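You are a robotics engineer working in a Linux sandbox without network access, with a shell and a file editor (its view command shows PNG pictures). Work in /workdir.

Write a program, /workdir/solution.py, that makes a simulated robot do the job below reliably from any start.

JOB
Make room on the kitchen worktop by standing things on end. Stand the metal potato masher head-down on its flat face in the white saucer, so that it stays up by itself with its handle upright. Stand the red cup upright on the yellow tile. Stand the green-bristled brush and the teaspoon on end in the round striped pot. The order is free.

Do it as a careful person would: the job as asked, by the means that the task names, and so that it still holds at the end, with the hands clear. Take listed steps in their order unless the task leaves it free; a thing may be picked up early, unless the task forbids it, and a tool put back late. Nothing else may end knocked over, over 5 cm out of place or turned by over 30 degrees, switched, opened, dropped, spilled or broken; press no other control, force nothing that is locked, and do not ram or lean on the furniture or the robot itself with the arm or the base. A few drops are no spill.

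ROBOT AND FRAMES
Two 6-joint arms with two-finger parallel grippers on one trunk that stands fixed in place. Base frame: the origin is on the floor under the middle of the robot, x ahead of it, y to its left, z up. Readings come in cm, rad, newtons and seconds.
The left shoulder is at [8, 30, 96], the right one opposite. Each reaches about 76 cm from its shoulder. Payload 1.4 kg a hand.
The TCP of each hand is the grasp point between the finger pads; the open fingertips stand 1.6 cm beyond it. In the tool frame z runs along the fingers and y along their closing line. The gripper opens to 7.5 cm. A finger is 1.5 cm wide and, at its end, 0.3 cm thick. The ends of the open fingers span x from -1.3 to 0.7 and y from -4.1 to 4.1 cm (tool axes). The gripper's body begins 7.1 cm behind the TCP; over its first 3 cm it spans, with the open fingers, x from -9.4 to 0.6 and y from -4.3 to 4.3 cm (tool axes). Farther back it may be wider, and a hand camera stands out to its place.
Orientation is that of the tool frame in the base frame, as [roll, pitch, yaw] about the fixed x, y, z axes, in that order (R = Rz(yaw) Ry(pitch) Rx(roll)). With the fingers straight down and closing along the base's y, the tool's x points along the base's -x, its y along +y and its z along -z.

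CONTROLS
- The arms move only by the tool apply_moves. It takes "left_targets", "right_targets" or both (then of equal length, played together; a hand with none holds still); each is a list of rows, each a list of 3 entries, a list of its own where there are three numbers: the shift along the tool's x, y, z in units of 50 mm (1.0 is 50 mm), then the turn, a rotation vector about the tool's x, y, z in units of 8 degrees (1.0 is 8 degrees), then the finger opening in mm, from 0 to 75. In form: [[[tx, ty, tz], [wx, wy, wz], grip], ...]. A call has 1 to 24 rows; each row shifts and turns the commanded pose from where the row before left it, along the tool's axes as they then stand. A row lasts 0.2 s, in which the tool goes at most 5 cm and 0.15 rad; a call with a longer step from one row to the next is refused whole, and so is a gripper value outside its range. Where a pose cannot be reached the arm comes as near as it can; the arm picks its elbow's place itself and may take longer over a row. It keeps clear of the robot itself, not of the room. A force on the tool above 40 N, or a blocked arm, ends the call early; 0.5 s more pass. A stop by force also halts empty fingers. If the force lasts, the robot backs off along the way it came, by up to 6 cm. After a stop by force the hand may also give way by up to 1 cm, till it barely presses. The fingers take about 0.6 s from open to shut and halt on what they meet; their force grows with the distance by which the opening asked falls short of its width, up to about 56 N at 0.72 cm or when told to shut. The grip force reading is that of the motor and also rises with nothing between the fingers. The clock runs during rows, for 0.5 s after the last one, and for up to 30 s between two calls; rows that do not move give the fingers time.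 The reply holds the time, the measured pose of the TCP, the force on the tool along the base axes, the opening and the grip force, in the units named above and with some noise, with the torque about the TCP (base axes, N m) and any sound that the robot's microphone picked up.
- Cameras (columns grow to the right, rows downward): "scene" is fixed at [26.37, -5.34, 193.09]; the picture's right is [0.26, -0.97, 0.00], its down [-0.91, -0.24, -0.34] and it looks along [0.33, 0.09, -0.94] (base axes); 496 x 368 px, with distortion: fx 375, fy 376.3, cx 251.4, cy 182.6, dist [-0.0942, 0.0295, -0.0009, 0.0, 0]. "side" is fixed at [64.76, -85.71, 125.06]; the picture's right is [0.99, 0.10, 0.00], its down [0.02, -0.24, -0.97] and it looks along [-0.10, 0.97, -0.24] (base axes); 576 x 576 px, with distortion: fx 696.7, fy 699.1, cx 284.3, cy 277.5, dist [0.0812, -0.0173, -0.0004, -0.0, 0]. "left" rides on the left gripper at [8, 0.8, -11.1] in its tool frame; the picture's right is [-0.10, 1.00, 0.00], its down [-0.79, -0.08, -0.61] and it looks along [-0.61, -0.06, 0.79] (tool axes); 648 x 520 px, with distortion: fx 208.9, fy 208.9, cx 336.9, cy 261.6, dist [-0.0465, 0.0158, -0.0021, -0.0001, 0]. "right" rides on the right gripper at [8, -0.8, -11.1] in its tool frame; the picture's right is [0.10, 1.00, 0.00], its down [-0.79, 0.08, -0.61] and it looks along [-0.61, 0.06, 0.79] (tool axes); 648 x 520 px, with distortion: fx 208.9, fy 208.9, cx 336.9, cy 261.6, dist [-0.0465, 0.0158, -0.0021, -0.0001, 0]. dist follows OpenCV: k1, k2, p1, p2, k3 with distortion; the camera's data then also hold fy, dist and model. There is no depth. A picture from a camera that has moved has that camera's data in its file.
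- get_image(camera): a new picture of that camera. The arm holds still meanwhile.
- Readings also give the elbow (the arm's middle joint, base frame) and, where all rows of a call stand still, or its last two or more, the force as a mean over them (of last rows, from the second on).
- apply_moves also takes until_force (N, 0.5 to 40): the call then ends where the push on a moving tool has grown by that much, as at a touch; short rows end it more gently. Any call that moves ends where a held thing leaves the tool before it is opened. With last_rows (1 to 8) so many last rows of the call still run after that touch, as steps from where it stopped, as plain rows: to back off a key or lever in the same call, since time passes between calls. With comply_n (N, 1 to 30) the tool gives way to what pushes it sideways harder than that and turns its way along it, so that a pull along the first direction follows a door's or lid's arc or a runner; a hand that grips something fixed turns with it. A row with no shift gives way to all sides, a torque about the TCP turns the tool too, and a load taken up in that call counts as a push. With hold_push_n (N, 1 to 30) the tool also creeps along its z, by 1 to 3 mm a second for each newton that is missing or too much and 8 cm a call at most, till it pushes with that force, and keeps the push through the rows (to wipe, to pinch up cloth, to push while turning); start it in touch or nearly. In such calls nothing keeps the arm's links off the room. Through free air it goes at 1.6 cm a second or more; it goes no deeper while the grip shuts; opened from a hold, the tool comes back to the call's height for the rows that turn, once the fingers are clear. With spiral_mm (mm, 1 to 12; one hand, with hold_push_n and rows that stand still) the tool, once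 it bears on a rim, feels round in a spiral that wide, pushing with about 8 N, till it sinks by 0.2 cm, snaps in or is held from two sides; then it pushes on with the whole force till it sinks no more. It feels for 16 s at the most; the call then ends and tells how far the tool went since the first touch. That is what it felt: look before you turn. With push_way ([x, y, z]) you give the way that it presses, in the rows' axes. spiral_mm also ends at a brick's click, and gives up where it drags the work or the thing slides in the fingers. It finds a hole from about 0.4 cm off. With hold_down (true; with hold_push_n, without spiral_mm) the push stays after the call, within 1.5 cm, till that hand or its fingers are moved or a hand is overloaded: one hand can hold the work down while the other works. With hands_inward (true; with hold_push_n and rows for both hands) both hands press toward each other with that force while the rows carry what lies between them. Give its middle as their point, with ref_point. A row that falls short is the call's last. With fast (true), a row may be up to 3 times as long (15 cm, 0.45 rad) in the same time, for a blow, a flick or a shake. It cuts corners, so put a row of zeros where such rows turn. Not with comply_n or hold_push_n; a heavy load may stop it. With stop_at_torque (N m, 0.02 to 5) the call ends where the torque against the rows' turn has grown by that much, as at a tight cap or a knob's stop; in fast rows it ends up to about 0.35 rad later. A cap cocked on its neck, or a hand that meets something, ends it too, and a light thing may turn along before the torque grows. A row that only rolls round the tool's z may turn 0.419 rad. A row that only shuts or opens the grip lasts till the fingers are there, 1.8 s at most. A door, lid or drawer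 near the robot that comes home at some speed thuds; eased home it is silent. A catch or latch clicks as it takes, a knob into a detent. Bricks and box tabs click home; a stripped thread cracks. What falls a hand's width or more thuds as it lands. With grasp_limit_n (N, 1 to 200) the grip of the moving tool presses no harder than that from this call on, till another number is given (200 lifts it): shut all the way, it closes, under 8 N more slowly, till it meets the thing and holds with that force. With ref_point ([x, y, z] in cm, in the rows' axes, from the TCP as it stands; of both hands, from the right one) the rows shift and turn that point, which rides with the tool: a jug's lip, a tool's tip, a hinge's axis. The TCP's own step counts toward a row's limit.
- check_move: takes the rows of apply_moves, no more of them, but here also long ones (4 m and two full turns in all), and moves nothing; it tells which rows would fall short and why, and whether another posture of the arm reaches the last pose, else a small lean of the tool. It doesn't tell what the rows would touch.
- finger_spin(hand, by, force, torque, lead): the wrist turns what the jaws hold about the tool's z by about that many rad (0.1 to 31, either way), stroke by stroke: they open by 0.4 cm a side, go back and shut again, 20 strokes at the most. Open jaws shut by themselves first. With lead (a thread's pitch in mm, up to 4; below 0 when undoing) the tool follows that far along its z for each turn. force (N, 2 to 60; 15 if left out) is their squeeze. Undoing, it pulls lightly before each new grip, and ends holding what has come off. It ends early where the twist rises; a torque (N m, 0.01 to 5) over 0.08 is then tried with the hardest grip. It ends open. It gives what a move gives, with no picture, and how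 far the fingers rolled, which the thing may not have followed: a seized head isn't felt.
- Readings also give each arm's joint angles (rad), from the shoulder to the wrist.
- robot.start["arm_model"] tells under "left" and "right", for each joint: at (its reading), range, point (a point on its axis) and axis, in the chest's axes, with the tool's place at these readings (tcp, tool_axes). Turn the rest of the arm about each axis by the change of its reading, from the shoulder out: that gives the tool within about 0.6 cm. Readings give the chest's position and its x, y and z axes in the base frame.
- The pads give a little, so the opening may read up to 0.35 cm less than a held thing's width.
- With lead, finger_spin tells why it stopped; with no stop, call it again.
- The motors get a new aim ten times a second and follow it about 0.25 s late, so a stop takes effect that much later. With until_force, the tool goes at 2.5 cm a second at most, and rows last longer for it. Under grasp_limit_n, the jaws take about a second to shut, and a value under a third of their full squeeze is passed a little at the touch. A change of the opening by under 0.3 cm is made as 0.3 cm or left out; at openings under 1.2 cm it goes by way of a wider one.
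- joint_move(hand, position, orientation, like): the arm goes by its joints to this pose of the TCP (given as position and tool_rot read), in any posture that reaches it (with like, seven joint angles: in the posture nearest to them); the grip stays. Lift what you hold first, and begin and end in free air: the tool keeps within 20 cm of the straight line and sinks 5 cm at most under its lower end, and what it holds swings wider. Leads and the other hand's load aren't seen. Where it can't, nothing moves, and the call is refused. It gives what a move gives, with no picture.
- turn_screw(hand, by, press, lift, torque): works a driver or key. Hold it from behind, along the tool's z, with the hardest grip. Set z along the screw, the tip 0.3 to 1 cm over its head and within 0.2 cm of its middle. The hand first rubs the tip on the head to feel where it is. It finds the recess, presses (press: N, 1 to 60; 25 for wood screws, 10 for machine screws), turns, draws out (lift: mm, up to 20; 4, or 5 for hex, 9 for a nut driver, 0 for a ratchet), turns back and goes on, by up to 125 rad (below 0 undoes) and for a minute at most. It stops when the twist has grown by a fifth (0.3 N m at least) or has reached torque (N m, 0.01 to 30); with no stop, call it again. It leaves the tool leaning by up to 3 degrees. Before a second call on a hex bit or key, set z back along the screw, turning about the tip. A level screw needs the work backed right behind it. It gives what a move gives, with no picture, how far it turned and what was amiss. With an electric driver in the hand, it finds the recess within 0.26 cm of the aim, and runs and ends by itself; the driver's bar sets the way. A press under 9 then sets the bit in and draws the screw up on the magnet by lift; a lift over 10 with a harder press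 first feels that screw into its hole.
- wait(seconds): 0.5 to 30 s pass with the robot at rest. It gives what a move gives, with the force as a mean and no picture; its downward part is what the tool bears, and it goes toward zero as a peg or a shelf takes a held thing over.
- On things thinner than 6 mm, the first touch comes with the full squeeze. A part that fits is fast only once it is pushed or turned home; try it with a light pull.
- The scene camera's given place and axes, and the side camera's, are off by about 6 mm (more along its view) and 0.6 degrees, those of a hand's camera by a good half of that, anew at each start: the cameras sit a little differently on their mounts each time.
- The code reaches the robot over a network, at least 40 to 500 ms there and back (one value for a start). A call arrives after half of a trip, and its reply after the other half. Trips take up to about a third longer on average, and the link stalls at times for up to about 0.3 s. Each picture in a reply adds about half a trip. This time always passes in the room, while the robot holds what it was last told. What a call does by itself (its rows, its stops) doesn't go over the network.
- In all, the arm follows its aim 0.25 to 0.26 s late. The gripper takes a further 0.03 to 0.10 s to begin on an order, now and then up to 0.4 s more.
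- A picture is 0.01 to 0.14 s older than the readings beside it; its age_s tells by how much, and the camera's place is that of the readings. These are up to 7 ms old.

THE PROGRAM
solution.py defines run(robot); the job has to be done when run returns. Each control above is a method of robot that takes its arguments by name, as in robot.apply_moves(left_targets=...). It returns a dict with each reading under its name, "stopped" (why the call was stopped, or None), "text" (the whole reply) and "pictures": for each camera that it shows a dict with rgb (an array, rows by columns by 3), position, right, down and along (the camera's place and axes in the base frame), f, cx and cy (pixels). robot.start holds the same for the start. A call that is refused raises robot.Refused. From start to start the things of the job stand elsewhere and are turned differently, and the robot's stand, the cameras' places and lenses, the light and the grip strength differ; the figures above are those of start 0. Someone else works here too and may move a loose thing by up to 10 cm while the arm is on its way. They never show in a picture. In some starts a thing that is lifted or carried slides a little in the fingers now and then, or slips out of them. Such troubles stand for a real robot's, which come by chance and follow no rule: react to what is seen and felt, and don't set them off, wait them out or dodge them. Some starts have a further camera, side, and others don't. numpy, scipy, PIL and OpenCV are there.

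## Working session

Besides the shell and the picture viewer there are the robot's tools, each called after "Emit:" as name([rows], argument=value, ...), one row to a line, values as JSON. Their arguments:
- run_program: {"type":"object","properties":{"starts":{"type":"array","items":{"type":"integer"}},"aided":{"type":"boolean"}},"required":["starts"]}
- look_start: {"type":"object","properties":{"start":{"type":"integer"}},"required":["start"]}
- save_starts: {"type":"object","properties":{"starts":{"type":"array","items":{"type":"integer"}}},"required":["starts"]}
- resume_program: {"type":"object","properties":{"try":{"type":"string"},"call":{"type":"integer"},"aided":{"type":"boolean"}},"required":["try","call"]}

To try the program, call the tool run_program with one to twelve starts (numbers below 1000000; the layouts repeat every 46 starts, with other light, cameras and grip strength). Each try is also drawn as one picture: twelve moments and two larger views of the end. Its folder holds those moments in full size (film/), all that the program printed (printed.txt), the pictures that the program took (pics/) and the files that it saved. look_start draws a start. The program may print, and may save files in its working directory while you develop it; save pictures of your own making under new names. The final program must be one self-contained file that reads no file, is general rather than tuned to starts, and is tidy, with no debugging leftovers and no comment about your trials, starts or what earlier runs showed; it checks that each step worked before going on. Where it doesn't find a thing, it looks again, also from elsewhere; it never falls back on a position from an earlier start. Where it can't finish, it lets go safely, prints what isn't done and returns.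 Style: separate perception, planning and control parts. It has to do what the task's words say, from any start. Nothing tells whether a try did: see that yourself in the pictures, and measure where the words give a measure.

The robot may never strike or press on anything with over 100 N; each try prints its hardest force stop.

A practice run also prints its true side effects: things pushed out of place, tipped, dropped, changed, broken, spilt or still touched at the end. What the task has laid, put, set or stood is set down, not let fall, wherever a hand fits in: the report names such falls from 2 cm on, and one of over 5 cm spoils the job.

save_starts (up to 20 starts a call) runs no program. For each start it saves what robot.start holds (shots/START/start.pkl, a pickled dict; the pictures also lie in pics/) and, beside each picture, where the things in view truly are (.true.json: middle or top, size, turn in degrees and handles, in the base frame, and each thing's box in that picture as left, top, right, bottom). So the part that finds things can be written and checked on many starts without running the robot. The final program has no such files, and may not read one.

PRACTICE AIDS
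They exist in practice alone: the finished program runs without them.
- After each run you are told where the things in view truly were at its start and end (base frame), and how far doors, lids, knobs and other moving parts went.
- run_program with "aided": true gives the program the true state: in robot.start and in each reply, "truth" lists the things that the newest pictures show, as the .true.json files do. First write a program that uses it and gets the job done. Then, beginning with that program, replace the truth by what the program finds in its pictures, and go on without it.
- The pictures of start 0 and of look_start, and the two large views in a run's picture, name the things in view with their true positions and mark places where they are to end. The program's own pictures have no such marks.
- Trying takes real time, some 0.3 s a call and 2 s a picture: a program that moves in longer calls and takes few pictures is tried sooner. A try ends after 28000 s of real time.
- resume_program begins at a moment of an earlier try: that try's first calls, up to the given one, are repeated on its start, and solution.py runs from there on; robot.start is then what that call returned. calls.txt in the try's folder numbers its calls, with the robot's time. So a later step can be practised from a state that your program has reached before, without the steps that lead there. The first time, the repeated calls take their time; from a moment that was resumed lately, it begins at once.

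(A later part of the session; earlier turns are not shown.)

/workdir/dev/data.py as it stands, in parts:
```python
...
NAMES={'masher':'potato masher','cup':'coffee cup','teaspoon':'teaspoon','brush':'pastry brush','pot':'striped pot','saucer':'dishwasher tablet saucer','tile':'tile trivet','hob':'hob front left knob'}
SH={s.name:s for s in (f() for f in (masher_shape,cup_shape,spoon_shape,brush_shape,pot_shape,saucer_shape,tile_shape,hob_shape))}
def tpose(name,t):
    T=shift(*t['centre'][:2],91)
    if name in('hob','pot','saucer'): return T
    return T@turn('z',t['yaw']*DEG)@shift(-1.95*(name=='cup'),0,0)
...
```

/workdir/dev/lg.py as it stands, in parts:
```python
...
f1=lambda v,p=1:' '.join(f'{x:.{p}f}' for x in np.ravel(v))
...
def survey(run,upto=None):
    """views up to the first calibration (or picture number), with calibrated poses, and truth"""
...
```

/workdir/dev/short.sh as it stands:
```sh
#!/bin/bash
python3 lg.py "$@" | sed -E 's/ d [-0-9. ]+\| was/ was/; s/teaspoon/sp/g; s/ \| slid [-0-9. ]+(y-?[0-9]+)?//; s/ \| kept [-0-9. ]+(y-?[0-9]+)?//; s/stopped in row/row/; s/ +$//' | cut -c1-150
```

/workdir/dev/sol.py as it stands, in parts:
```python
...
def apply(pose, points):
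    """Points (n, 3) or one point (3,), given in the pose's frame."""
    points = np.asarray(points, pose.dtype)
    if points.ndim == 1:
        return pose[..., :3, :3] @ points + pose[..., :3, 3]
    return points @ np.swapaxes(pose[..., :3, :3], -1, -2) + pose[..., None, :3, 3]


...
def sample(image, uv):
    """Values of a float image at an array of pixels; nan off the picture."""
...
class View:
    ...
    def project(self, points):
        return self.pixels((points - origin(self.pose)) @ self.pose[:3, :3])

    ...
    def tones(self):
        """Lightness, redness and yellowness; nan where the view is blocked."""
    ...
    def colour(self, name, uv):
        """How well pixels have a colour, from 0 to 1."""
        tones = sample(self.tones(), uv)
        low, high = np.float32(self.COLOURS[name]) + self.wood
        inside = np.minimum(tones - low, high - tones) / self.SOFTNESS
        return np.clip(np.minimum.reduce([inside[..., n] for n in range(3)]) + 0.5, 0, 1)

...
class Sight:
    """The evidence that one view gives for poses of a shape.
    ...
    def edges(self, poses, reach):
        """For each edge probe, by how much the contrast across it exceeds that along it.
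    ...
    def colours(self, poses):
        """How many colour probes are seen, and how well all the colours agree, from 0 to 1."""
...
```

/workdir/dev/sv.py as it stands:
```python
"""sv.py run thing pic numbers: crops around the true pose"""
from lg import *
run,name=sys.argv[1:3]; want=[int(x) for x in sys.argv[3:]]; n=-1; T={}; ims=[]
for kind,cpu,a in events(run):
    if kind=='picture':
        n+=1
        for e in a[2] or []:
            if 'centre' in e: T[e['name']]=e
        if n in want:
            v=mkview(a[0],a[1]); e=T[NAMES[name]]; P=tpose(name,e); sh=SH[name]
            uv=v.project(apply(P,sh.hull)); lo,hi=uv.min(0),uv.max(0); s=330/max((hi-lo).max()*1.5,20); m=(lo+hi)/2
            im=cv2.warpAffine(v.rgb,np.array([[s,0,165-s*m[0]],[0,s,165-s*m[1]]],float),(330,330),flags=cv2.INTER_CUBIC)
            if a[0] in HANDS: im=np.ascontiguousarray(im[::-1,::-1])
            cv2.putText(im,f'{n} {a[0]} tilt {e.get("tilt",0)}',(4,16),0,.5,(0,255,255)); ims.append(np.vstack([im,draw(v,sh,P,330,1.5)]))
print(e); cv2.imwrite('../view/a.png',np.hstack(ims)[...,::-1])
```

Emit:
run_program(starts=[313,314,315,316,318,319,321,323], aided=true)

```text
start 313: the program ran to its end; ended at 312 s after 196 calls; force stops 0; side effects: none; picture: runs/020_start313/film.png
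truly, at the start (base frame, cm): potato masher middle [57.0, -2.8, 104.5], turned 0.0 degrees; dishwasher tablet saucer middle [70.0, 18.0, 91.8], turned -90.0 degrees; coffee cup middle [52.3, -23.0, 94.0], turned 27.0 degrees; tile trivet middle [56.0, -10.0, 91.6], turned -90.0 degrees; pastry brush middle [41.8, 15.8, 91.6], turned 88.0 degrees; striped pot middle [42.8, -6.6, 96.9], turned -90.0 degrees; teaspoon middle [35.5, 22.9, 91.7], turned -92.0 degrees; hob front left knob middle [45.3, 34.6, 93.0], turned to 0.0 degrees (shut 0.0, open 160.0); oven temperature dial middle [29.5, 42.1, 80.6], turned to 0.0 degrees (shut 0.0, open 260.0); hob back left knob middle [57.3, 34.6, 93.0], turned to 0.0 degrees (shut 0.0, open 160.0); dishwasher power button middle [33.0, 8.9, 77.1], slid to -0.0 (shut 0.0, open 0.2); dishwasher start button middle [33.0, -25.1, 77.1], slid to -0.0 (shut 0.0, open 0.2); dishwasher program dial middle [32.1, 2.9, 77.7], turned to 0.0 degrees (shut 0.0, open 240.0); kettle middle [13.7, -82.8, 102.4], turned 60.0 degrees; hob back right knob middle [69.3, 34.6, 93.0], turned to 0.0 degrees (shut 0.0, open 160.0); kettle switch middle [23.2, -85.6, 94.8], turned to 0.0 degrees (shut 0.0, open 14.0)
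truly, at the end (base frame, cm): potato masher middle [70.3, 18.0, 105.0], turned 4.0 degrees; dishwasher tablet saucer middle [70.0, 18.0, 91.8], turned -90.0 degrees; coffee cup middle [58.3, -9.5, 95.2], turned -3.0 degrees; tile trivet middle [55.7, -11.0, 91.6], turned -95.0 degrees; pastry brush middle [41.6, -8.2, 101.7], turned -89.0 degrees; striped pot middle [42.8, -6.6, 96.9], turned -90.0 degrees; teaspoon middle [44.7, -6.5, 98.3], turned 165.0 degrees; hob front left knob middle [45.3, 34.6, 93.0], turned to 0.0 degrees (shut 0.0, open 160.0); oven temperature dial middle [29.5, 42.1, 80.6], turned to 0.0 degrees (shut 0.0, open 260.0); hob back left knob middle [57.3, 34.6, 93.0], turned to 0.0 degrees (shut 0.0, open 160.0); kettle middle [13.7, -82.8, 102.4], turned 60.0 degrees; kettle lid middle [12.2, -85.2, 112.5], turned to -0.0 degrees (shut 0.0, open 82.0); kettle switch middle [23.2, -85.6, 94.8], turned to 0.0 degrees (shut 0.0, open 14.0); oven mode dial middle [29.5, 76.1, 80.6], turned to 0.0 degrees (shut 0.0, open 270.0)
truly, parts that move: hob front left knob turns from 0 (shut) to 160 (open) degrees: 0 at the start, 0 to 0 on the way, 0 at the end; oven temperature dial turns from 0 (shut) to 260 (open) degrees: 0 at the start, 0 to 0 on the way, 0 at the end; hob back left knob turns from 0 (shut) to 160 (open) degrees: 0 at the start, 0 to 0 on the way, 0 at the end; dishwasher power button slides from 0 (shut) to 2 (open) mm: -0 at the start, -0 to -0 on the way, -0 at the end; dishwasher start button slides from 0 (shut) to 2 (open) mm: -0 at the start, -0 to -0 on the way, -0 at the end; dishwasher program dial turns from 0 (shut) to 240 (open) degrees: 0 at the start, 0 to 0 on the way, 0 at the end; hob back right knob turns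 from 0 (shut) to 160 (open) degrees: 0 at the start, 0 to 0 on the way, 0 at the end; kettle switch turns from 0 (shut) to 14 (open) degrees: 0 at the start, 0 to 0 on the way, 0 at the end
All four things stand in their places.
cpu 21 MB 288 wall 588

start 314: the program ran to its end; ended at 302 s after 183 calls; force stops 0; side effects: none; picture: runs/020_start314/film.png
truly, at the start (base frame, cm): potato masher middle [62.0, -7.8, 104.5], turned 0.0 degrees; dishwasher tablet saucer middle [75.0, 13.0, 91.8], turned -90.0 degrees; coffee cup middle [46.4, -35.9, 94.0], turned -135.0 degrees; tile trivet middle [71.9, -23.7, 91.6], turned 102.0 degrees; pastry brush middle [53.5, 10.4, 91.6], turned 62.0 degrees; striped pot middle [47.8, -11.6, 96.9], turned -90.0 degrees; teaspoon middle [39.8, 13.8, 91.7], turned 90.0 degrees; oven temperature dial middle [34.5, 37.1, 80.6], turned to 0.0 degrees (shut 0.0, open 260.0); dishwasher start button middle [38.0, -30.1, 77.1], slid to -0.0 (shut 0.0, open 0.2); hob front left knob middle [50.3, 29.6, 93.0], turned to 0.0 degrees (shut 0.0, open 160.0); dishwasher power button middle [38.0, 3.9, 77.1], slid to -0.0 (shut 0.0, open 0.2); dishwasher program dial middle [37.1, -2.1, 77.7], turned to 0.0 degrees (shut 0.0, open 240.0); hob back left knob middle [62.3, 29.6, 93.0], turned to 0.0 degrees (shut 0.0, open 160.0); oven mode dial middle [34.5, 71.1, 80.6], turned to 0.0 degrees (shut 0.0, open 270.0); hob back right knob middle [74.3, 29.6, 93.0], turned to 0.0 degrees (shut 0.0, open 160.0); oven door middle [37.4, 54.1, 52.0], turned to -0.0 degrees (shut 0.0, open 88.0)
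truly, at the end (base frame, cm): potato masher middle [74.8, 13.3, 105.0], turned -12.0 degrees; dishwasher tablet saucer middle [75.0, 13.0, 91.8], turned -90.0 degrees; coffee cup middle [70.5, -24.0, 95.2], turned 177.0 degrees; tile trivet middle [71.9, -23.7, 91.6], turned 102.0 degrees; pastry brush middle [46.7, -11.3, 101.7], turned -62.0 degrees; striped pot middle [47.8, -11.6, 96.9], turned -90.0 degrees; teaspoon middle [49.6, -12.2, 98.3], turned 157.0 degrees; hob front left knob middle [50.3, 29.6, 93.0], turned to 0.0 degrees (shut 0.0, open 160.0); oven temperature dial middle [34.5, 37.1, 80.6], turned to 0.0 degrees (shut 0.0, open 260.0); dishwasher start button middle [38.0, -30.1, 77.1], slid to -0.0 (shut 0.0, open 0.2); oven mode dial middle [34.5, 71.1, 80.6], turned to 0.0 degrees (shut 0.0, open 270.0); hob back left knob middle [62.3, 29.6, 93.0], turned to 0.0 degrees (shut 0.0, open 160.0)
truly, parts that move: oven temperature dial turns from 0 (shut) to 260 (open) degrees: 0 at the start, 0 to 0 on the way, 0 at the end; dishwasher start button slides from 0 (shut) to 2 (open) mm: -0 at the start, -0 to -0 on the way, -0 at the end; hob front left knob turns from 0 (shut) to 160 (open) degrees: 0 at the start, 0 to 0 on the way, 0 at the end; dishwasher power button slides from 0 (shut) to 2 (open) mm: -0 at the start, -0 to -0 on the way, -0 at the end; dishwasher program dial turns from 0 (shut) to 240 (open) degrees: 0 at the start, 0 to 0 on the way, 0 at the end; hob back left knob turns from 0 (shut) to 160 (open) degrees: 0 at the start, 0 to 0 on the way, 0 at the end; oven mode dial turns from 0 (shut) to 270 (open) degrees: 0 at the start, 0 to 0 on the way, 0 at the end; hob back right knob turns from 0 (shut) to 160 (open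) degrees: 0 at the start, 0 to 0 on the way, 0 at the end
All four things stand in their places.
cpu 23 MB 291 wall 560

start 315: the program ran to its end; ended at 324 s after 187 calls; force stops 0; side effects: none; picture: runs/020_start315/film.png
truly, at the start (base frame, cm): potato masher middle [62.0, 2.2, 104.5], turned 0.0 degrees; dishwasher tablet saucer middle [75.0, 23.0, 91.8], turned -90.0 degrees; coffee cup middle [41.2, -25.3, 94.0], turned -176.0 degrees; tile trivet middle [67.2, -11.4, 91.6], turned 114.0 degrees; pastry brush middle [56.3, 22.1, 91.6], turned -154.0 degrees; striped pot middle [47.8, -1.6, 96.9], turned -90.0 degrees; teaspoon middle [40.3, 22.8, 91.7], turned -113.0 degrees; oven temperature dial middle [34.5, 47.1, 80.6], turned to 0.0 degrees (shut 0.0, open 260.0); dishwasher power button middle [38.0, 13.9, 77.1], slid to -0.0 (shut 0.0, open 0.2); hob front left knob middle [50.3, 39.6, 93.0], turned to 0.0 degrees (shut 0.0, open 160.0); dishwasher start button middle [38.0, -20.1, 77.1], slid to -0.0 (shut 0.0, open 0.2); dishwasher program dial middle [37.1, 7.9, 77.7], turned to 0.0 degrees (shut 0.0, open 240.0); hob back left knob middle [62.3, 39.6, 93.0], turned to 0.0 degrees (shut 0.0, open 160.0); kettle middle [18.7, -77.8, 102.4], turned 60.0 degrees; kettle base middle [17.1, -80.6, 92.1], turned 60.0 degrees; hob back right knob middle [74.3, 39.6, 93.0], turned to 0.0 degrees (shut 0.0, open 160.0)
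truly, at the end (base frame, cm): potato masher middle [74.6, 22.7, 105.0], turned -4.0 degrees; dishwasher tablet saucer middle [75.0, 23.0, 91.8], turned -90.0 degrees; coffee cup middle [66.1, -13.0, 95.2], turned -138.0 degrees; tile trivet middle [67.2, -11.4, 91.6], turned 114.0 degrees; pastry brush middle [46.7, 0.7, 101.6], turned 119.0 degrees; striped pot middle [47.8, -1.6, 96.9], turned -90.0 degrees; teaspoon middle [48.0, -3.6, 98.3], turned 64.0 degrees; hob front left knob middle [50.3, 39.6, 93.0], turned to 0.0 degrees (shut 0.0, open 160.0); oven temperature dial middle [34.5, 47.1, 80.6], turned to 0.0 degrees (shut 0.0, open 260.0); kettle lid middle [17.2, -80.2, 112.5], turned to -0.0 degrees (shut 0.0, open 82.0); kettle middle [18.7, -77.8, 102.4], turned 60.0 degrees; hob back left knob middle [62.3, 39.6, 93.0], turned to 0.0 degrees (shut 0.0, open 160.0); kettle switch middle [28.2, -80.6, 94.8], turned to 0.0 degrees (shut 0.0, open 14.0); kettle base middle [17.1, -80.6, 92.1], turned 60.0 degrees
truly, parts that move: oven temperature dial turns from 0 (shut) to 260 (open) degrees: 0 at the start, 0 to 0 on the way, 0 at the end; dishwasher power button slides from 0 (shut) to 2 (open) mm: -0 at the start, -0 to -0 on the way, -0 at the end; hob front left knob turns from 0 (shut) to 160 (open) degrees: 0 at the start, 0 to 0 on the way, 0 at the end; dishwasher start button slides from 0 (shut) to 2 (open) mm: -0 at the start, -0 to -0 on the way, -0 at the end; dishwasher program dial turns from 0 (shut) to 240 (open) degrees: 0 at the start, 0 to 0 on the way, 0 at the end; hob back left knob turns from 0 (shut) to 160 (open) degrees: 0 at the start, 0 to 0 on the way, 0 at the end; hob back right knob turns from 0 (shut) to 160 (open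) degrees: 0 at the start, 0 to 0 on the way, 0 at the end; kettle lid turns from 0 (shut) to 82 (open) degrees: -0 at the start, -0 to -0 on the way, -0 at the end
All four things stand in their places.
cpu 20 MB 283 wall 592

start 316: the program ran to its end; ended at 393 s after 201 calls; force stops 0; side effects: none; picture: runs/020_start316/film.png
truly, at the start (base frame, cm): potato masher middle [57.0, -2.8, 104.5], turned 0.0 degrees; dishwasher tablet saucer middle [70.0, 18.0, 91.8], turned -90.0 degrees; coffee cup middle [49.5, -26.3, 94.0], turned 134.0 degrees; tile trivet middle [65.6, -20.2, 91.6], turned 177.0 degrees; pastry brush middle [49.2, 11.7, 91.6], turned -82.0 degrees; striped pot middle [42.8, -6.6, 96.9], turned -90.0 degrees; teaspoon middle [32.8, 14.1, 91.7], turned 82.0 degrees; hob front left knob middle [45.3, 34.6, 93.0], turned to 0.0 degrees (shut 0.0, open 160.0); oven temperature dial middle [29.5, 42.1, 80.6], turned to 0.0 degrees (shut 0.0, open 260.0); hob back left knob middle [57.3, 34.6, 93.0], turned to 0.0 degrees (shut 0.0, open 160.0); dishwasher power button middle [33.0, 8.9, 77.1], slid to -0.0 (shut 0.0, open 0.2); dishwasher start button middle [33.0, -25.1, 77.1], slid to -0.0 (shut 0.0, open 0.2); dishwasher program dial middle [32.1, 2.9, 77.7], turned to 0.0 degrees (shut 0.0, open 240.0); kettle middle [13.7, -82.8, 102.4], turned 60.0 degrees; hob back right knob middle [69.3, 34.6, 93.0], turned to 0.0 degrees (shut 0.0, open 160.0); kettle switch middle [23.2, -85.6, 94.8], turned to 0.0 degrees (shut 0.0, open 14.0)
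truly, at the end (base frame, cm): potato masher middle [70.1, 18.1, 105.0], turned 4.0 degrees; dishwasher tablet saucer middle [70.0, 18.0, 91.8], turned -90.0 degrees; coffee cup middle [64.5, -19.7, 95.2], turned 162.0 degrees; tile trivet middle [65.6, -20.2, 91.6], turned 177.0 degrees; pastry brush middle [41.4, -6.7, 101.7], turned -36.0 degrees; striped pot middle [42.8, -6.6, 96.9], turned -90.0 degrees; teaspoon middle [43.1, -8.5, 98.3], turned 66.0 degrees; hob front left knob middle [45.3, 34.6, 93.0], turned to 0.0 degrees (shut 0.0, open 160.0); oven temperature dial middle [29.5, 42.1, 80.6], turned to 0.0 degrees (shut 0.0, open 260.0); hob back left knob middle [57.3, 34.6, 93.0], turned to 0.0 degrees (shut 0.0, open 160.0); kettle middle [13.7, -82.8, 102.4], turned 60.0 degrees; kettle switch middle [23.2, -85.6, 94.8], turned to 0.0 degrees (shut 0.0, open 14.0); kettle lid middle [12.2, -85.2, 112.5], turned to -0.0 degrees (shut 0.0, open 82.0); oven mode dial middle [29.5, 76.1, 80.6], turned to 0.0 degrees (shut 0.0, open 270.0)
truly, parts that move: hob front left knob turns from 0 (shut) to 160 (open) degrees: 0 at the start, 0 to 0 on the way, 0 at the end; oven temperature dial turns from 0 (shut) to 260 (open) degrees: 0 at the start, 0 to 0 on the way, 0 at the end; hob back left knob turns from 0 (shut) to 160 (open) degrees: 0 at the start, 0 to 0 on the way, 0 at the end; dishwasher power button slides from 0 (shut) to 2 (open) mm: -0 at the start, -0 to -0 on the way, -0 at the end; dishwasher start button slides from 0 (shut) to 2 (open) mm: -0 at the start, -0 to -0 on the way, -0 at the end; dishwasher program dial turns from 0 (shut) to 240 (open) degrees: 0 at the start, 0 to 0 on the way, 0 at the end; hob back right knob turns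 from 0 (shut) to 160 (open) degrees: 0 at the start, 0 to 0 on the way, 0 at the end; kettle switch turns from 0 (shut) to 14 (open) degrees: 0 at the start, 0 to 0 on the way, 0 at the end
Setback: the cup is not where it was.
All four things stand in their places.
cpu 20 MB 284 wall 705

start 318: the program ran to its end; ended at 751 s after 383 calls; force stops 0; side effects: none; picture: runs/020_start318/film.png
truly, at the start (base frame, cm): potato masher middle [62.0, 2.2, 104.5], turned 0.0 degrees; dishwasher tablet saucer middle [75.0, 23.0, 91.8], turned -90.0 degrees; coffee cup middle [65.0, -18.1, 94.0], turned 80.0 degrees; tile trivet middle [61.0, -5.0, 91.6], turned -90.0 degrees; pastry brush middle [47.5, 23.2, 91.6], turned 2.0 degrees; striped pot middle [47.8, -1.6, 96.9], turned -90.0 degrees; teaspoon middle [45.8, 12.6, 91.7], turned -42.0 degrees; dishwasher start button middle [38.0, -20.1, 77.1], slid to -0.0 (shut 0.0, open 0.2); oven temperature dial middle [34.5, 47.1, 80.6], turned to 0.0 degrees (shut 0.0, open 260.0); dishwasher power button middle [38.0, 13.9, 77.1], slid to -0.0 (shut 0.0, open 0.2); hob front left knob middle [50.3, 39.6, 93.0], turned to 0.0 degrees (shut 0.0, open 160.0); dishwasher program dial middle [37.1, 7.9, 77.7], turned to 0.0 degrees (shut 0.0, open 240.0); hob back left knob middle [62.3, 39.6, 93.0], turned to 0.0 degrees (shut 0.0, open 160.0); hob back right knob middle [74.3, 39.6, 93.0], turned to 0.0 degrees (shut 0.0, open 160.0)
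truly, at the end (base frame, cm): potato masher middle [62.0, 2.2, 104.5], turned 0.0 degrees; dishwasher tablet saucer middle [75.0, 23.0, 91.8], turned -90.0 degrees; coffee cup middle [60.1, -2.9, 95.2], turned 123.0 degrees; tile trivet middle [61.0, -5.0, 91.6], turned -90.0 degrees; pastry brush middle [49.3, -2.3, 100.9], turned -12.0 degrees; striped pot middle [47.8, -1.6, 96.9], turned -90.0 degrees; teaspoon middle [47.8, 0.4, 98.3], turned -86.0 degrees; hob front left knob middle [50.3, 39.6, 93.0], turned to 0.0 degrees (shut 0.0, open 160.0); oven temperature dial middle [34.5, 47.1, 80.6], turned to 0.0 degrees (shut 0.0, open 260.0); kettle middle [18.7, -77.8, 102.4], turned 60.0 degrees; kettle lid middle [17.2, -80.2, 112.5], turned to -0.0 degrees (shut 0.0, open 82.0); hob back left knob middle [62.3, 39.6, 93.0], turned to 0.0 degrees (shut 0.0, open 160.0); kettle switch middle [28.2, -80.6, 94.8], turned to 0.0 degrees (shut 0.0, open 14.0); kettle base middle [17.1, -80.6, 92.1], turned 60.0 degrees
truly, parts that move: dishwasher start button slides from 0 (shut) to 2 (open) mm: -0 at the start, -0 to -0 on the way, -0 at the end; oven temperature dial turns from 0 (shut) to 260 (open) degrees: 0 at the start, 0 to 0 on the way, 0 at the end; dishwasher power button slides from 0 (shut) to 2 (open) mm: -0 at the start, -0 to -0 on the way, -0 at the end; hob front left knob turns from 0 (shut) to 160 (open) degrees: 0 at the start, 0 to 0 on the way, 0 at the end; dishwasher program dial turns from 0 (shut) to 240 (open) degrees: 0 at the start, 0 to 0 on the way, 0 at the end; hob back left knob turns from 0 (shut) to 160 (open) degrees: 0 at the start, 0 to 0 on the way, 0 at the end; hob back right knob turns from 0 (shut) to 160 (open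) degrees: 0 at the start, 0 to 0 on the way, 0 at the end; kettle lid turns from 0 (shut) to 82 (open) degrees: -0 at the start, -0 to -0 on the way, -0 at the end
Setback: the masher is not to be found.
Setback: no way to take the cup.
Setback: no way to take the cup.
Setback: no way to take the cup.
Setback: no way to take the cup.
Setback: no way to take the brush.
Setback: no way to take the brush.
Setback: no way to take the brush.
Setback: no way to take the masher.
Setback: no way to take the masher.
Setback: no way to take the masher.
CAP
cpu 117 MB 347 wall 1202

start 319: the program ran to its end; ended at 371 s after 237 calls; force stops 0; side effects: none; picture: runs/020_start319/film.png
truly, at the start (base frame, cm): potato masher middle [62.0, 2.2, 104.5], turned 0.0 degrees; dishwasher tablet saucer middle [75.0, 23.0, 91.8], turned -90.0 degrees; coffee cup middle [40.9, -24.5, 94.0], turned -144.0 degrees; tile trivet middle [67.3, -7.9, 91.6], turned -157.0 degrees; pastry brush middle [58.7, 20.1, 91.6], turned -115.0 degrees; striped pot middle [47.8, -1.6, 96.9], turned -90.0 degrees; teaspoon middle [43.7, 22.1, 91.7], turned -33.0 degrees; oven temperature dial middle [34.5, 47.1, 80.6], turned to 0.0 degrees (shut 0.0, open 260.0); dishwasher power button middle [38.0, 13.9, 77.1], slid to -0.0 (shut 0.0, open 0.2); hob front left knob middle [50.3, 39.6, 93.0], turned to 0.0 degrees (shut 0.0, open 160.0); dishwasher start button middle [38.0, -20.1, 77.1], slid to -0.0 (shut 0.0, open 0.2); dishwasher program dial middle [37.1, 7.9, 77.7], turned to 0.0 degrees (shut 0.0, open 240.0); hob back left knob middle [62.3, 39.6, 93.0], turned to 0.0 degrees (shut 0.0, open 160.0); kettle middle [18.7, -77.8, 102.4], turned 60.0 degrees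; kettle base middle [17.1, -80.6, 92.1], turned 60.0 degrees
truly, at the end (base frame, cm): potato masher middle [75.0, 23.2, 105.0], turned -4.0 degrees; dishwasher tablet saucer middle [75.0, 23.0, 91.8], turned -90.0 degrees; coffee cup middle [66.0, -8.3, 95.2], turned -179.0 degrees; tile trivet middle [67.3, -7.9, 91.6], turned -157.0 degrees; pastry brush middle [48.8, -0.1, 101.4], turned 21.0 degrees; striped pot middle [47.8, -1.6, 96.9], turned -90.0 degrees; teaspoon middle [49.5, -1.3, 98.2], turned -156.0 degrees; hob front left knob middle [50.3, 39.6, 93.0], turned to 0.0 degrees (shut 0.0, open 160.0); oven temperature dial middle [34.5, 47.1, 80.6], turned to 0.0 degrees (shut 0.0, open 260.0); kettle lid middle [17.2, -80.2, 112.5], turned to -0.0 degrees (shut 0.0, open 82.0); kettle middle [18.7, -77.8, 102.4], turned 60.0 degrees; kettle switch middle [28.2, -80.6, 94.8], turned to 0.0 degrees (shut 0.0, open 14.0); hob back left knob middle [62.3, 39.6, 93.0], turned to 0.0 degrees (shut 0.0, open 160.0); kettle base middle [17.1, -80.6, 92.1], turned 60.0 degrees
truly, parts that move: oven temperature dial turns from 0 (shut) to 260 (open) degrees: 0 at the start, 0 to 0 on the way, 0 at the end; dishwasher power button slides from 0 (shut) to 2 (open) mm: -0 at the start, -0 to -0 on the way, -0 at the end; hob front left knob turns from 0 (shut) to 160 (open) degrees: 0 at the start, 0 to 0 on the way, 0 at the end; dishwasher start button slides from 0 (shut) to 2 (open) mm: -0 at the start, -0 to -0 on the way, -0 at the end; dishwasher program dial turns from 0 (shut) to 240 (open) degrees: 0 at the start, 0 to 0 on the way, 0 at the end; hob back left knob turns from 0 (shut) to 160 (open) degrees: 0 at the start, 0 to 0 on the way,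 0 at the end; hob back right knob turns from 0 (shut) to 160 (open) degrees: 0 at the start, 0 to 0 on the way, 0 at the end; kettle lid turns from 0 (shut) to 82 (open) degrees: -0 at the start, -0 to -0 on the way, -0 at the end
Setback: the teaspoon is not where it was.
Setback: the teaspoon or its place has shifted.
All four things stand in their places.
cpu 27 MB 296 wall 712

start 321: the program ran to its end; ended at 335 s after 203 calls; force stops 0; side effects: none; picture: runs/020_start321/film.png
truly, at the start (base frame, cm): potato masher middle [62.0, 2.2, 104.5], turned 0.0 degrees; dishwasher tablet saucer middle [75.0, 23.0, 91.8], turned -90.0 degrees; coffee cup middle [48.8, -22.4, 94.0], turned 108.0 degrees; tile trivet middle [69.7, -15.5, 91.6], turned 29.0 degrees; pastry brush middle [51.0, 17.0, 91.6], turned -90.0 degrees; striped pot middle [47.8, -1.6, 96.9], turned -90.0 degrees; teaspoon middle [42.6, 17.4, 91.7], turned 59.0 degrees; dishwasher start button middle [38.0, -20.1, 77.1], slid to -0.0 (shut 0.0, open 0.2); oven temperature dial middle [34.5, 47.1, 80.6], turned to 0.0 degrees (shut 0.0, open 260.0); dishwasher power button middle [38.0, 13.9, 77.1], slid to -0.0 (shut 0.0, open 0.2); hob front left knob middle [50.3, 39.6, 93.0], turned to 0.0 degrees (shut 0.0, open 160.0); dishwasher program dial middle [37.1, 7.9, 77.7], turned to 0.0 degrees (shut 0.0, open 240.0); hob back left knob middle [62.3, 39.6, 93.0], turned to 0.0 degrees (shut 0.0, open 160.0); hob back right knob middle [74.3, 39.6, 93.0], turned to 0.0 degrees (shut 0.0, open 160.0)
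truly, at the end (base frame, cm): potato masher middle [75.2, 22.9, 105.0], turned -4.0 degrees; dishwasher tablet saucer middle [75.0, 23.0, 91.8], turned -90.0 degrees; coffee cup middle [68.3, -15.0, 95.2], turned 169.0 degrees; tile trivet middle [69.7, -15.5, 91.6], turned 29.0 degrees; pastry brush middle [47.4, -2.1, 101.7], turned -3.0 degrees; striped pot middle [47.8, -1.6, 96.9], turned -90.0 degrees; teaspoon middle [49.2, -3.1, 98.3], turned 104.0 degrees; hob front left knob middle [50.3, 39.6, 93.0], turned to 0.0 degrees (shut 0.0, open 160.0); oven temperature dial middle [34.5, 47.1, 80.6], turned to 0.0 degrees (shut 0.0, open 260.0); kettle lid middle [17.2, -80.2, 112.5], turned to -0.0 degrees (shut 0.0, open 82.0); kettle middle [18.7, -77.8, 102.4], turned 60.0 degrees; hob back left knob middle [62.3, 39.6, 93.0], turned to 0.0 degrees (shut 0.0, open 160.0); kettle switch middle [28.2, -80.6, 94.8], turned to 0.0 degrees (shut 0.0, open 14.0); kettle base middle [17.1, -80.6, 92.1], turned 60.0 degrees
truly, parts that move: dishwasher start button slides from 0 (shut) to 2 (open) mm: -0 at the start, -0 to -0 on the way, -0 at the end; oven temperature dial turns from 0 (shut) to 260 (open) degrees: 0 at the start, 0 to 0 on the way, 0 at the end; dishwasher power button slides from 0 (shut) to 2 (open) mm: -0 at the start, -0 to -0 on the way, -0 at the end; hob front left knob turns from 0 (shut) to 160 (open) degrees: 0 at the start, 0 to 0 on the way, 0 at the end; dishwasher program dial turns from 0 (shut) to 240 (open) degrees: 0 at the start, 0 to 0 on the way, 0 at the end; hob back left knob turns from 0 (shut) to 160 (open) degrees: 0 at the start, 0 to 0 on the way, 0 at the end; hob back right knob turns from 0 (shut) to 160 (open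) degrees: 0 at the start, 0 to 0 on the way, 0 at the end; kettle lid turns from 0 (shut) to 82 (open) degrees: -0 at the start, -0 to -0 on the way, -0 at the end
All four things stand in their places.
cpu 20 MB 286 wall 618

start 323: the program ran to its end; ended at 419 s after 216 calls; force stops 0; side effects: none; picture: runs/020_start323/film.png
truly, at the start (base frame, cm): potato masher middle [62.0, 7.2, 104.5], turned 0.0 degrees; dishwasher tablet saucer middle [75.0, 28.0, 91.8], turned -90.0 degrees; coffee cup middle [53.2, -15.6, 94.0], turned -173.0 degrees; tile trivet middle [74.1, 6.0, 91.6], turned 87.0 degrees; pastry brush middle [51.0, 22.0, 91.6], turned -90.0 degrees; striped pot middle [47.8, 3.4, 96.9], turned -90.0 degrees; teaspoon middle [44.6, 22.0, 91.7], turned 82.0 degrees; dishwasher power button middle [38.0, 18.9, 77.1], slid to -0.0 (shut 0.0, open 0.2); dishwasher start button middle [38.0, -15.1, 77.1], slid to -0.0 (shut 0.0, open 0.2); dishwasher program dial middle [37.1, 12.9, 77.7], turned to 0.0 degrees (shut 0.0, open 240.0); oven temperature dial middle [34.5, 52.1, 80.6], turned to 0.0 degrees (shut 0.0, open 260.0); hob front left knob middle [50.3, 44.6, 93.0], turned to 0.0 degrees (shut 0.0, open 160.0); hob back left knob middle [62.3, 44.6, 93.0], turned to 0.0 degrees (shut 0.0, open 160.0)
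truly, at the end (base frame, cm): potato masher middle [75.0, 27.9, 105.0], turned -4.0 degrees; dishwasher tablet saucer middle [75.0, 28.0, 91.8], turned -90.0 degrees; coffee cup middle [72.0, 4.8, 95.2], turned -155.0 degrees; tile trivet middle [74.1, 6.0, 91.6], turned 87.0 degrees; pastry brush middle [47.3, 3.0, 101.7], turned 5.0 degrees; striped pot middle [47.8, 3.4, 96.9], turned -90.0 degrees; teaspoon middle [49.3, 1.9, 98.3], turned 105.0 degrees; hob front left knob middle [50.3, 44.6, 93.0], turned to 0.0 degrees (shut 0.0, open 160.0); kettle lid middle [17.2, -75.2, 112.5], turned to -0.0 degrees (shut 0.0, open 82.0); kettle middle [18.7, -72.8, 102.4], turned 60.0 degrees; oven temperature dial middle [34.5, 52.1, 80.6], turned to 0.0 degrees (shut 0.0, open 260.0); kettle switch middle [28.2, -75.6, 94.8], turned to 0.0 degrees (shut 0.0, open 14.0); kettle base middle [17.1, -75.6, 92.1], turned 60.0 degrees; hob back left knob middle [62.3, 44.6, 93.0], turned to 0.0 degrees (shut 0.0, open 160.0)
truly, parts that move: dishwasher power button slides from 0 (shut) to 2 (open) mm: -0 at the start, -0 to -0 on the way, -0 at the end; dishwasher start button slides from 0 (shut) to 2 (open) mm: -0 at the start, -0 to -0 on the way, -0 at the end; dishwasher program dial turns from 0 (shut) to 240 (open) degrees: 0 at the start, 0 to 0 on the way, 0 at the end; oven temperature dial turns from 0 (shut) to 260 (open) degrees: 0 at the start, 0 to 0 on the way, 0 at the end; hob front left knob turns from 0 (shut) to 160 (open) degrees: 0 at the start, 0 to 0 on the way, 0 at the end; hob back left knob turns from 0 (shut) to 160 (open) degrees: 0 at the start, 0 to 0 on the way, 0 at the end; kettle lid turns from 0 (shut) to 82 (open) degrees: -0 at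 the start, -0 to -0 on the way, -0 at the end; kettle switch turns from 0 (shut) to 14 (open) degrees: 0 at the start, 0 to 0 on the way, 0 at the end
Setback: the teaspoon is not where it was.
Setback: the left arm was stopped: stopped in row 7 (left hand): the held thing left the tool; the commanded pose is now the measured one.
All four things stand in their places.
cpu 31 MB 277 wall 776
```

```bash
cd /workdir/dev; export OMP_NUM_THREADS=1 OPENBLAS_NUM_THREADS=1; bash short.sh 020_start318 s | awk '$2!="search" || $3=="masher" || $1<100' | head -70; python3 sv.py 020_start318 masher 0 2 3 4 | tail -1; cp ../view/a.png ../view/b.png
```

```text
83 fingers left 0.16 -0.16 -0.31 q 1.00 0.28
83 fingers right 0.13 0.02 -0.50 q 1.00 0.36
83 search hob err 0.3 -0.7 0.0 q 3.81 0.37
83 search pot err 0.3 -0.2 0.0 q 2.83 0.44
83 search saucer err 0.2 -0.4 0.0 q 5.00 0.37
83 search tile err -0.0 -0.1 0.0 y89 q 3.48 0.37
83 search masher err -10.3 -4.8 0.0 y144 q 1.81 0.04
83 search cup err 0.0 -0.1 0.0 y1 q 3.98 0.40
83 search brush err 0.5 -0.4 0.0 y-0 q 3.71 0.34
83 mosaic ['0.2 -0.2 0.0 y0', '21.5 -9.4 0.0 y-126', '5.0 -7.2 0.0 y156'] 0.60 0.41 0.41
83 search sp err 0.4 -0.3 0.0 y2 q 4.47 0.19
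90 search masher err -9.3 -1.5 0.0 y175 q 2.44 0.04
95 search masher err -14.6 -0.7 0.0 y-178 q 2.32 0.06
100 search masher err -14.7 -0.7 0.0 y-178 q 2.33 0.08
105 search masher err -14.7 -0.7 0.0 y-177 q 2.35 0.08
110 search masher err -14.7 -0.7 0.0 y-177 q 2.33 0.07
115 search masher err -14.7 -0.7 0.0 y-178 q 2.35 0.07
125 search masher err -14.7 -0.7 0.0 y4 q 2.32 0.07
135 search masher err -13.8 -0.5 0.0 y-2 q 2.41 0.06
141 search masher err -14.8 -0.7 0.0 y-176 q 2.33 0.07
146 search masher err -14.8 -0.7 0.0 y-176 q 2.35 0.07
153 search masher err -10.5 -0.6 0.0 y1 q 2.55 0.05
158 search masher err -11.6 -0.6 0.0 y1 q 2.47 0.04
165 search masher err -11.5 -0.6 0.0 y2 q 2.38 0.08
170 search masher err -9.7 -0.5 0.0 y3 q 2.53 0.07
175 search masher err -10.0 -0.6 0.0 y2 q 2.40 0.07
180 search masher err -13.1 -0.7 0.0 y2 q 2.21 0.07
180 SETBACK ('the masher is not to be found',)
180 search masher err -9.2 -0.6 0.0 y-178 q 2.67 0.07
186 search masher err 3.2 -23.2 0.0 y5 q 2.85 0.04
191 SETBACK ('no way to take the cup',)
191 search masher err 3.2 -23.2 0.0 y-175 q 2.85 0.04
208 search masher err -12.4 -1.8 0.0 y6 q 2.06 0.05
212 search masher err -12.4 -1.8 0.0 y-174 q 2.06 0.05
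212 SETBACK ('no way to take the cup',)
212 search masher err -12.4 -1.8 0.0 y-174 q 2.06 0.05
233 search masher err -11.5 -0.6 0.0 y2 q 2.27 0.03
242 search masher err 3.2 -23.2 0.0 y6 q 2.79 0.04
242 SETBACK ('no way to take the cup',)
242 search masher err -11.5 -0.6 0.0 y2 q 2.27 0.04
263 search masher err 3.2 -23.2 0.0 y6 q 2.79 0.04
271 search masher err -12.8 -1.3 0.0 y-151 q 2.17 0.03
271 SETBACK ('no way to take the cup',)
271 search masher err 3.2 -23.2 0.0 y6 q 2.81 0.04
293 search masher err 3.2 -23.2 0.0 y6 q 2.79 0.04
301 search masher err 0.0 -0.1 0.0 y-179 q 4.49 0.28
301 PLAN cup right cost 1.2 berth tcp -0.1 0.1 3.9 z 0.41 -0.71 -0.57
309 search masher err 5.0 14.6 -12.6 y114 q 0.69 0.23
318 GRIPPED cup w6.39 err 0.1 -0.1 -0.0 y1
326 search masher err 17.6 10.6 -12.6 y-144 q 2.18 0.08
330 RELEASE cup at 61.6 -4.5 92.4
333 search masher err -2.4 -22.4 -11.3 y35 q 0.82 0.05
333 PLAN sp left cost 5.9 layby tcp -4.9 0.0 1.3 z 0.71 0.00 -0.71
346 search masher err -17.2 21.9 -12.6 y95 q 2.06 0.07
346 mosaic ['-2.0 11.3 0.0 y-132', '-0.3 0.3 0.0 y0', '6.2 8.8 0.0 y66'] 0.47 0.40 0.37
349 search masher err -15.5 -22.0 -11.3 y-87 q 1.44 0.05
349 mosaic ['-2.0 11.1 0.0 y-132', '1.2 11.3 0.0 y-132', '-1.5 1.3 0.0 y0'] 0.44 0.41 0.29
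356 GRIPPED sp w0.71 err 0.8 -1.0 0.6 y-1
371 search masher err -18.6 20.9 -12.6 y95 q 2.23 0.07
378 RELEASE sp at 47.3 9.7 91.2
382 search masher err 20.1 26.8 -12.6 y36 q 4.35 0.10
382 mosaic ['-0.0 -0.4 0.0 y3', '8.7 -0.7 0.0 y-165', '9.2 8.6 0.0 y99'] 0.46 0.33 0.31
399 search masher err 18.6 25.2 -11.3 y51 q 0.00 0.00
405 search masher err 22.2 34.6 -12.6 y-155 q 1.00 0.09
405 PLAN sp right cost 2.4 berth tcp -6.1 0.0 1.5 z 0.42 -0.00 -0.91
415 search masher err 22.8 34.4 -11.3 y112 q 1.00 0.07
415 mosaic ['0.2 -0.2 0.0 y-3', '9.2 -0.9 0.0 y-171', '1.5 2.3 0.0 y-33'] 0.58 0.36 0.32
419 search masher err 22.3 34.5 -12.6 y-157 q 1.00 0.08
419 mosaic ['0.7 -0.2 0.0 y-3', '8.2 8.8 0.0 y117', '2.0 2.3 0.0 y-33'] 0.64 0.38 0.35
426 GRIPPED sp w0.8 err 0.7 -0.1 0.2 y-1
{'name': 'hob front right knob', 'centre': [86.3, 39.6, 93.0], 'handles': [[86.3, 39.6, 93.3]], 'moves': 'turns', 'axis': [0.0, 0.0, -1.0], 'pivot': [86.3, 39.6, 91.6], 'now': 0.0, 'shut_open': [0.0, 160.0]}
```

```bash
cd /workdir; cat src/p3*.py; cat src/p0*.py
```

```text
# ======================================================================
# Perception: pictures and the cameras' calibration
# ======================================================================

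def sample(image, uv):
    """Values of a float image at an array of pixels; nan off the picture."""
    flat = uv.reshape(-1, 2)
    padded = np.concatenate([flat, np.zeros((1024 - len(flat) % 1024, 2), np.float32)])
    values = cv2.remap(image, padded.reshape(-1, 1024, 2), None, cv2.INTER_LINEAR,
                       borderValue=(np.nan,) * 4)
    values = values.reshape((-1,) + image.shape[2:])
    return values[:len(flat)].reshape(uv.shape[:-1] + image.shape[2:])


def overlaps(rays, centres, radii):
    """Whether unit rays from the origin meet any of some balls."""
    least = np.sqrt(np.maximum(np.sum(centres ** 2, -1) - radii ** 2, 0))
    return (rays @ np.swapaxes(centres, -1, -2) > least[..., None, :]).any(-1)


def in_sight(points, centre, radius):
    """Whether a ball leaves points in sight from the origin."""
    length = np.einsum("...i,...i", points, points)
    ahead = np.einsum("...i,...i", points, centre)
    share = np.clip(ahead / length, 0, 1)
    return np.sum(centre ** 2, -1) - share * (2 * ahead - share * length) > radius ** 2


class View:
    """A picture with its lens, the camera's given pose and its calibrated pose."""

    # Lowest and highest lightness, redness and yellowness, as logarithms against the wood.
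    COLOURS = {"wood": ((-0.5, -0.08, -0.1), (0.4, 0.13, 0.22)),
               "white": ((-0.6, -0.3, -0.5), (9, -0.05, -0.07)),
               "pale": ((-1.2, -0.3, -0.5), (9, 0.05, 0.05)),
               "steel": ((-9, -0.25, -0.4), (-0.2, 0.13, 0.25)),
               "dark": ((-9, -0.3, -0.6), (-0.5, 0.2, 0.3)),
               "red": ((-9, 0.25, -9), (9, 9, 9)),
               "yellow": ((-0.9, -0.25, 0.2), (9, 0.12, 9)),
               "green": ((-9, -9, -0.3), (9, -0.23, 9))}
    SOFTNESS = np.array([0.3, 0.06, 0.08], np.float32)

    def __init__(self, camera, picture):
        self.camera = camera
        self.rgb = np.ascontiguousarray(picture["rgb"][..., :3], np.uint8)
        self.focal = (picture["f"], picture.get("fy", picture["f"]))
        self.centre = (picture["cx"], picture["cy"])
        self.dist = [float(d) for d in picture.get("dist", np.zeros(5))]
        u, _, vt = np.linalg.svd(np.array([picture[k] for k in ("right", "down", "along")]).T)
        self.given = shift(picture["position"])
        self.given[:3, :3] = u @ vt
        self.pose = self.given
        self.joints = None
        self.slack = np.zeros(6)
        self.hidden = np.zeros(self.rgb.shape[:2], bool)
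        self.features = []
        self.wood = np.zeros(3, np.float32)
        self.cache = None

    def pixels(self, local):
        """Pixels of points in the camera's frame; those behind it fall off the picture."""
        depth = np.maximum(local[..., 2], 1e-3)
        x, y = local[..., 0] / depth, local[..., 1] / depth
        r = np.minimum(x * x + y * y, 6)
        k1, k2, p1, p2 = self.dist[:4]
        gain = 1 + r * (k1 + k2 * r) + 2 * (p1 * y + p2 * x)
        uv = np.stack([(x * gain + p2 * r) * self.focal[0] + self.centre[0],
                       (y * gain + p1 * r) * self.focal[1] + self.centre[1]], -1)
        return np.clip(uv, -3000, 3000).astype(np.float32)

    def project(self, points):
        return self.pixels((points - origin(self.pose)) @ self.pose[:3, :3])

    def shadow(self, blocks):
        """The pixels that convex blocks cover, given their corners in the camera's frame."""
        mask = np.zeros(self.hidden.shape, np.uint8)
        for corners in blocks:
            outline = cv2.convexHull(np.rint(self.pixels(corners)).astype(np.int32))
            cv2.fillConvexPoly(mask, outline, 1)
        return cv2.dilate(mask, np.ones((5, 5), np.uint8)) > 0

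    def hide_balls(self, centres, radii):
        height, width = self.hidden.shape
        rows, columns = grid(np.arange(1.5, height, 4), np.arange(1.5, width, 4))
        plane = cv2.undistortPoints((np.c_[columns, rows][:, None] - self.centre) / self.focal,
                                    np.eye(3), np.array(self.dist))[:, 0]
        covered = overlaps(unit(np.c_[plane, np.ones(len(plane))]),
                           apply(inverse(self.pose), centres), radii)
        coarse = covered.reshape(len(np.unique(rows)), -1).astype(np.uint8)
        self.hidden |= cv2.resize(coarse, (width, height), interpolation=cv2.INTER_NEAREST) > 0

    def hide_block(self, corners):
        self.hidden |= self.shadow([apply(inverse(self.pose), corners)])
        self.cache = None

    def tones(self):
        """Lightness, redness and yellowness; nan where the view is blocked."""
        if self.cache is None:
            smooth = cv2.GaussianBlur(self.rgb.astype(np.float32), (0, 0), 0.7)
            mix = np.array([(1 / 3, 1 / 3, 1 / 3), (1, -1, 0), (0.5, 0.5, -1)], np.float32)
            self.cache = cv2.transform(cv2.log(smooth + 20), mix)
            self.cache[self.hidden] = np.nan
        return self.cache

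    def balance(self, otherwise):
        """Take the tone of the worktop's wood from this picture, if it shows enough of it."""
        x, y = grid(np.arange(38, 80.0), np.arange(-30, 30.0))
        tones = sample(self.tones(), self.project(np.c_[x, y, np.full(len(x), WORKTOP)]))
        tones = tones[np.isfinite(tones[:, 0])]
        woody = tones[(np.abs(tones[:, 1:] - otherwise[1:]) < (0.13, 0.22)).all(1)]
        self.wood = np.median(woody, 0) if len(woody) > 150 else otherwise

    def colour(self, name, uv):
        """How well pixels have a colour, from 0 to 1."""
        tones = sample(self.tones(), uv)
        low, high = np.float32(self.COLOURS[name]) + self.wood
        inside = np.minimum(tones - low, high - tones) / self.SOFTNESS
        return np.clip(np.minimum.reduce([inside[..., n] for n in range(3)]) + 0.5, 0, 1)

    def like(self, other):
        return self.camera == other.camera and offset(self.pose, other.pose, 20) < 7


def merged(fresh, older):
    """Fresh views with the newest of those older ones that are unlike them."""
    return fresh + [old for old in older if not any(old.like(view) for view in fresh)][:12]


"""Stand a masher in a saucer, a cup on a tile, and a brush and a teaspoon in a pot.

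Lengths are in cm and angles in rad. A pose is a 4 x 4 matrix in the base frame;
most functions take whole arrays of poses at once.
"""
import collections
import contextlib
import copy
import itertools
from dataclasses import dataclass, field, replace

import cv2
import numpy as np
from scipy import ndimage, sparse
from scipy.spatial.distance import cdist
from scipy.spatial.transform import Rotation

HANDS = ("left", "right")
WORKTOP = 91.0
X, Y, UP = np.eye(3)
DEG = np.pi / 180


class Setback(Exception):
    """A step did not work out; the job looks again and decides anew."""
```

View /workdir/view/b.png

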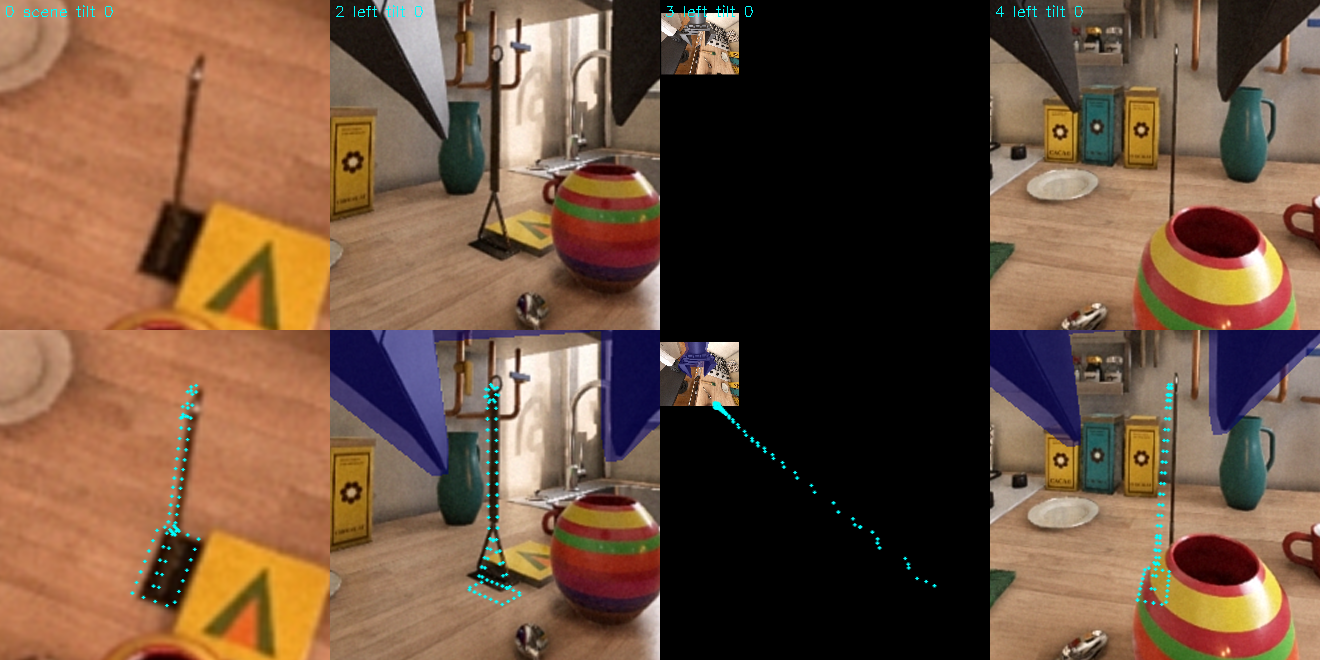

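```bash
cd /workdir/dev; export OMP_NUM_THREADS=1 OPENBLAS_NUM_THREADS=1; cat > ms.py <<'EOF'
from lg import *
run=sys.argv[1]; name=sys.argv[2] if len(sys.argv)>2 else 'masher'
V,T,c=survey(run); sh=SH[name]; P=tpose(name,T[NAMES[name]])
for n,v in enumerate(V):
    s=Sight(v,sh); c,a=s.colours(P[None]); e=s.edges(P[None],1.2)[0]
    o=''
    for col,pts,nr in sh.spots:
        uv=v.project(apply(P,pts)); t=sample(v.tones(),uv)-v.wood
        o+=f' {col} {np.nanmean(v.colour(col,uv)):.2f} tone {f1(np.nanmedian(t,0),2)}'
    print(n,v.camera,f'count {c[0]:.0f} agree {a[0]:.2f} edges {np.isfinite(e).mean():.2f} {np.nanmean(e):.2f}',o,'wood',f1(v.wood,2))
EOF
python3 ms.py 020_start318 2>/dev/null;
```

```text
0 scene count 13 agree 0.07 edges 1.00 0.30  steel 0.00 tone -0.59 0.30 0.42 dark 0.05 tone -1.41 0.23 0.34 wood 5.15 0.15 0.20
1 left count 0 agree 1.00 edges 0.00 nan  steel nan tone nan nan nan dark nan tone nan nan nan wood 5.13 0.21 0.32
2 left count 13 agree 0.93 edges 1.00 0.35  steel 0.85 tone -1.13 0.03 0.12 dark 1.00 tone -1.28 -0.04 -0.06 wood 4.93 0.22 0.33
3 left count 1 agree 1.00 edges 0.12 0.22  steel nan tone nan nan nan dark 1.00 tone -1.26 -0.03 -0.03 wood 5.21 0.22 0.34
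4 left count 13 agree 0.22 edges 1.00 0.20  steel 1.00 tone -0.61 -0.02 -0.01 dark 0.00 tone -0.22 0.03 0.49 wood 5.09 0.22 0.33
5 left count 13 agree 0.40 edges 1.00 0.06  steel 0.91 tone -0.37 -0.05 -0.06 dark 0.13 tone -0.47 -0.20 0.18 wood 5.20 0.21 0.33
6 left count 13 agree 0.81 edges 1.00 0.33  steel 0.65 tone -0.89 0.06 0.11 dark 1.00 tone -1.24 -0.05 -0.04 wood 4.94 0.23 0.34
7 right count 0 agree 1.00 edges 0.00 nan  steel nan tone nan nan nan dark nan tone nan nan nan wood 5.08 0.16 0.28
8 right count 7 agree 0.46 edges 0.46 0.19  steel 1.00 tone -0.68 -0.01 -0.04 dark 0.17 tone -0.30 0.13 0.46 wood 5.17 0.13 0.25
9 right count 0 agree 1.00 edges 0.00 nan  steel nan tone nan nan nan dark nan tone nan nan nan wood 5.30 0.13 0.25
10 right count 13 agree 0.20 edges 1.00 0.12  steel 0.80 tone -0.53 -0.03 0.15 dark 0.00 tone -0.42 0.61 0.18 wood 4.93 0.16 0.29
11 right count 8 agree 0.58 edges 0.62 0.35  steel 0.31 tone -1.16 0.14 0.24 dark 1.00 tone -1.38 -0.02 -0.01 wood 5.21 0.14 0.26
12 right count 13 agree 0.20 edges 1.00 0.08  steel 0.80 tone -0.68 -0.00 0.20 dark 0.00 tone -0.04 -0.46 0.01 wood 5.05 0.16 0.27
```

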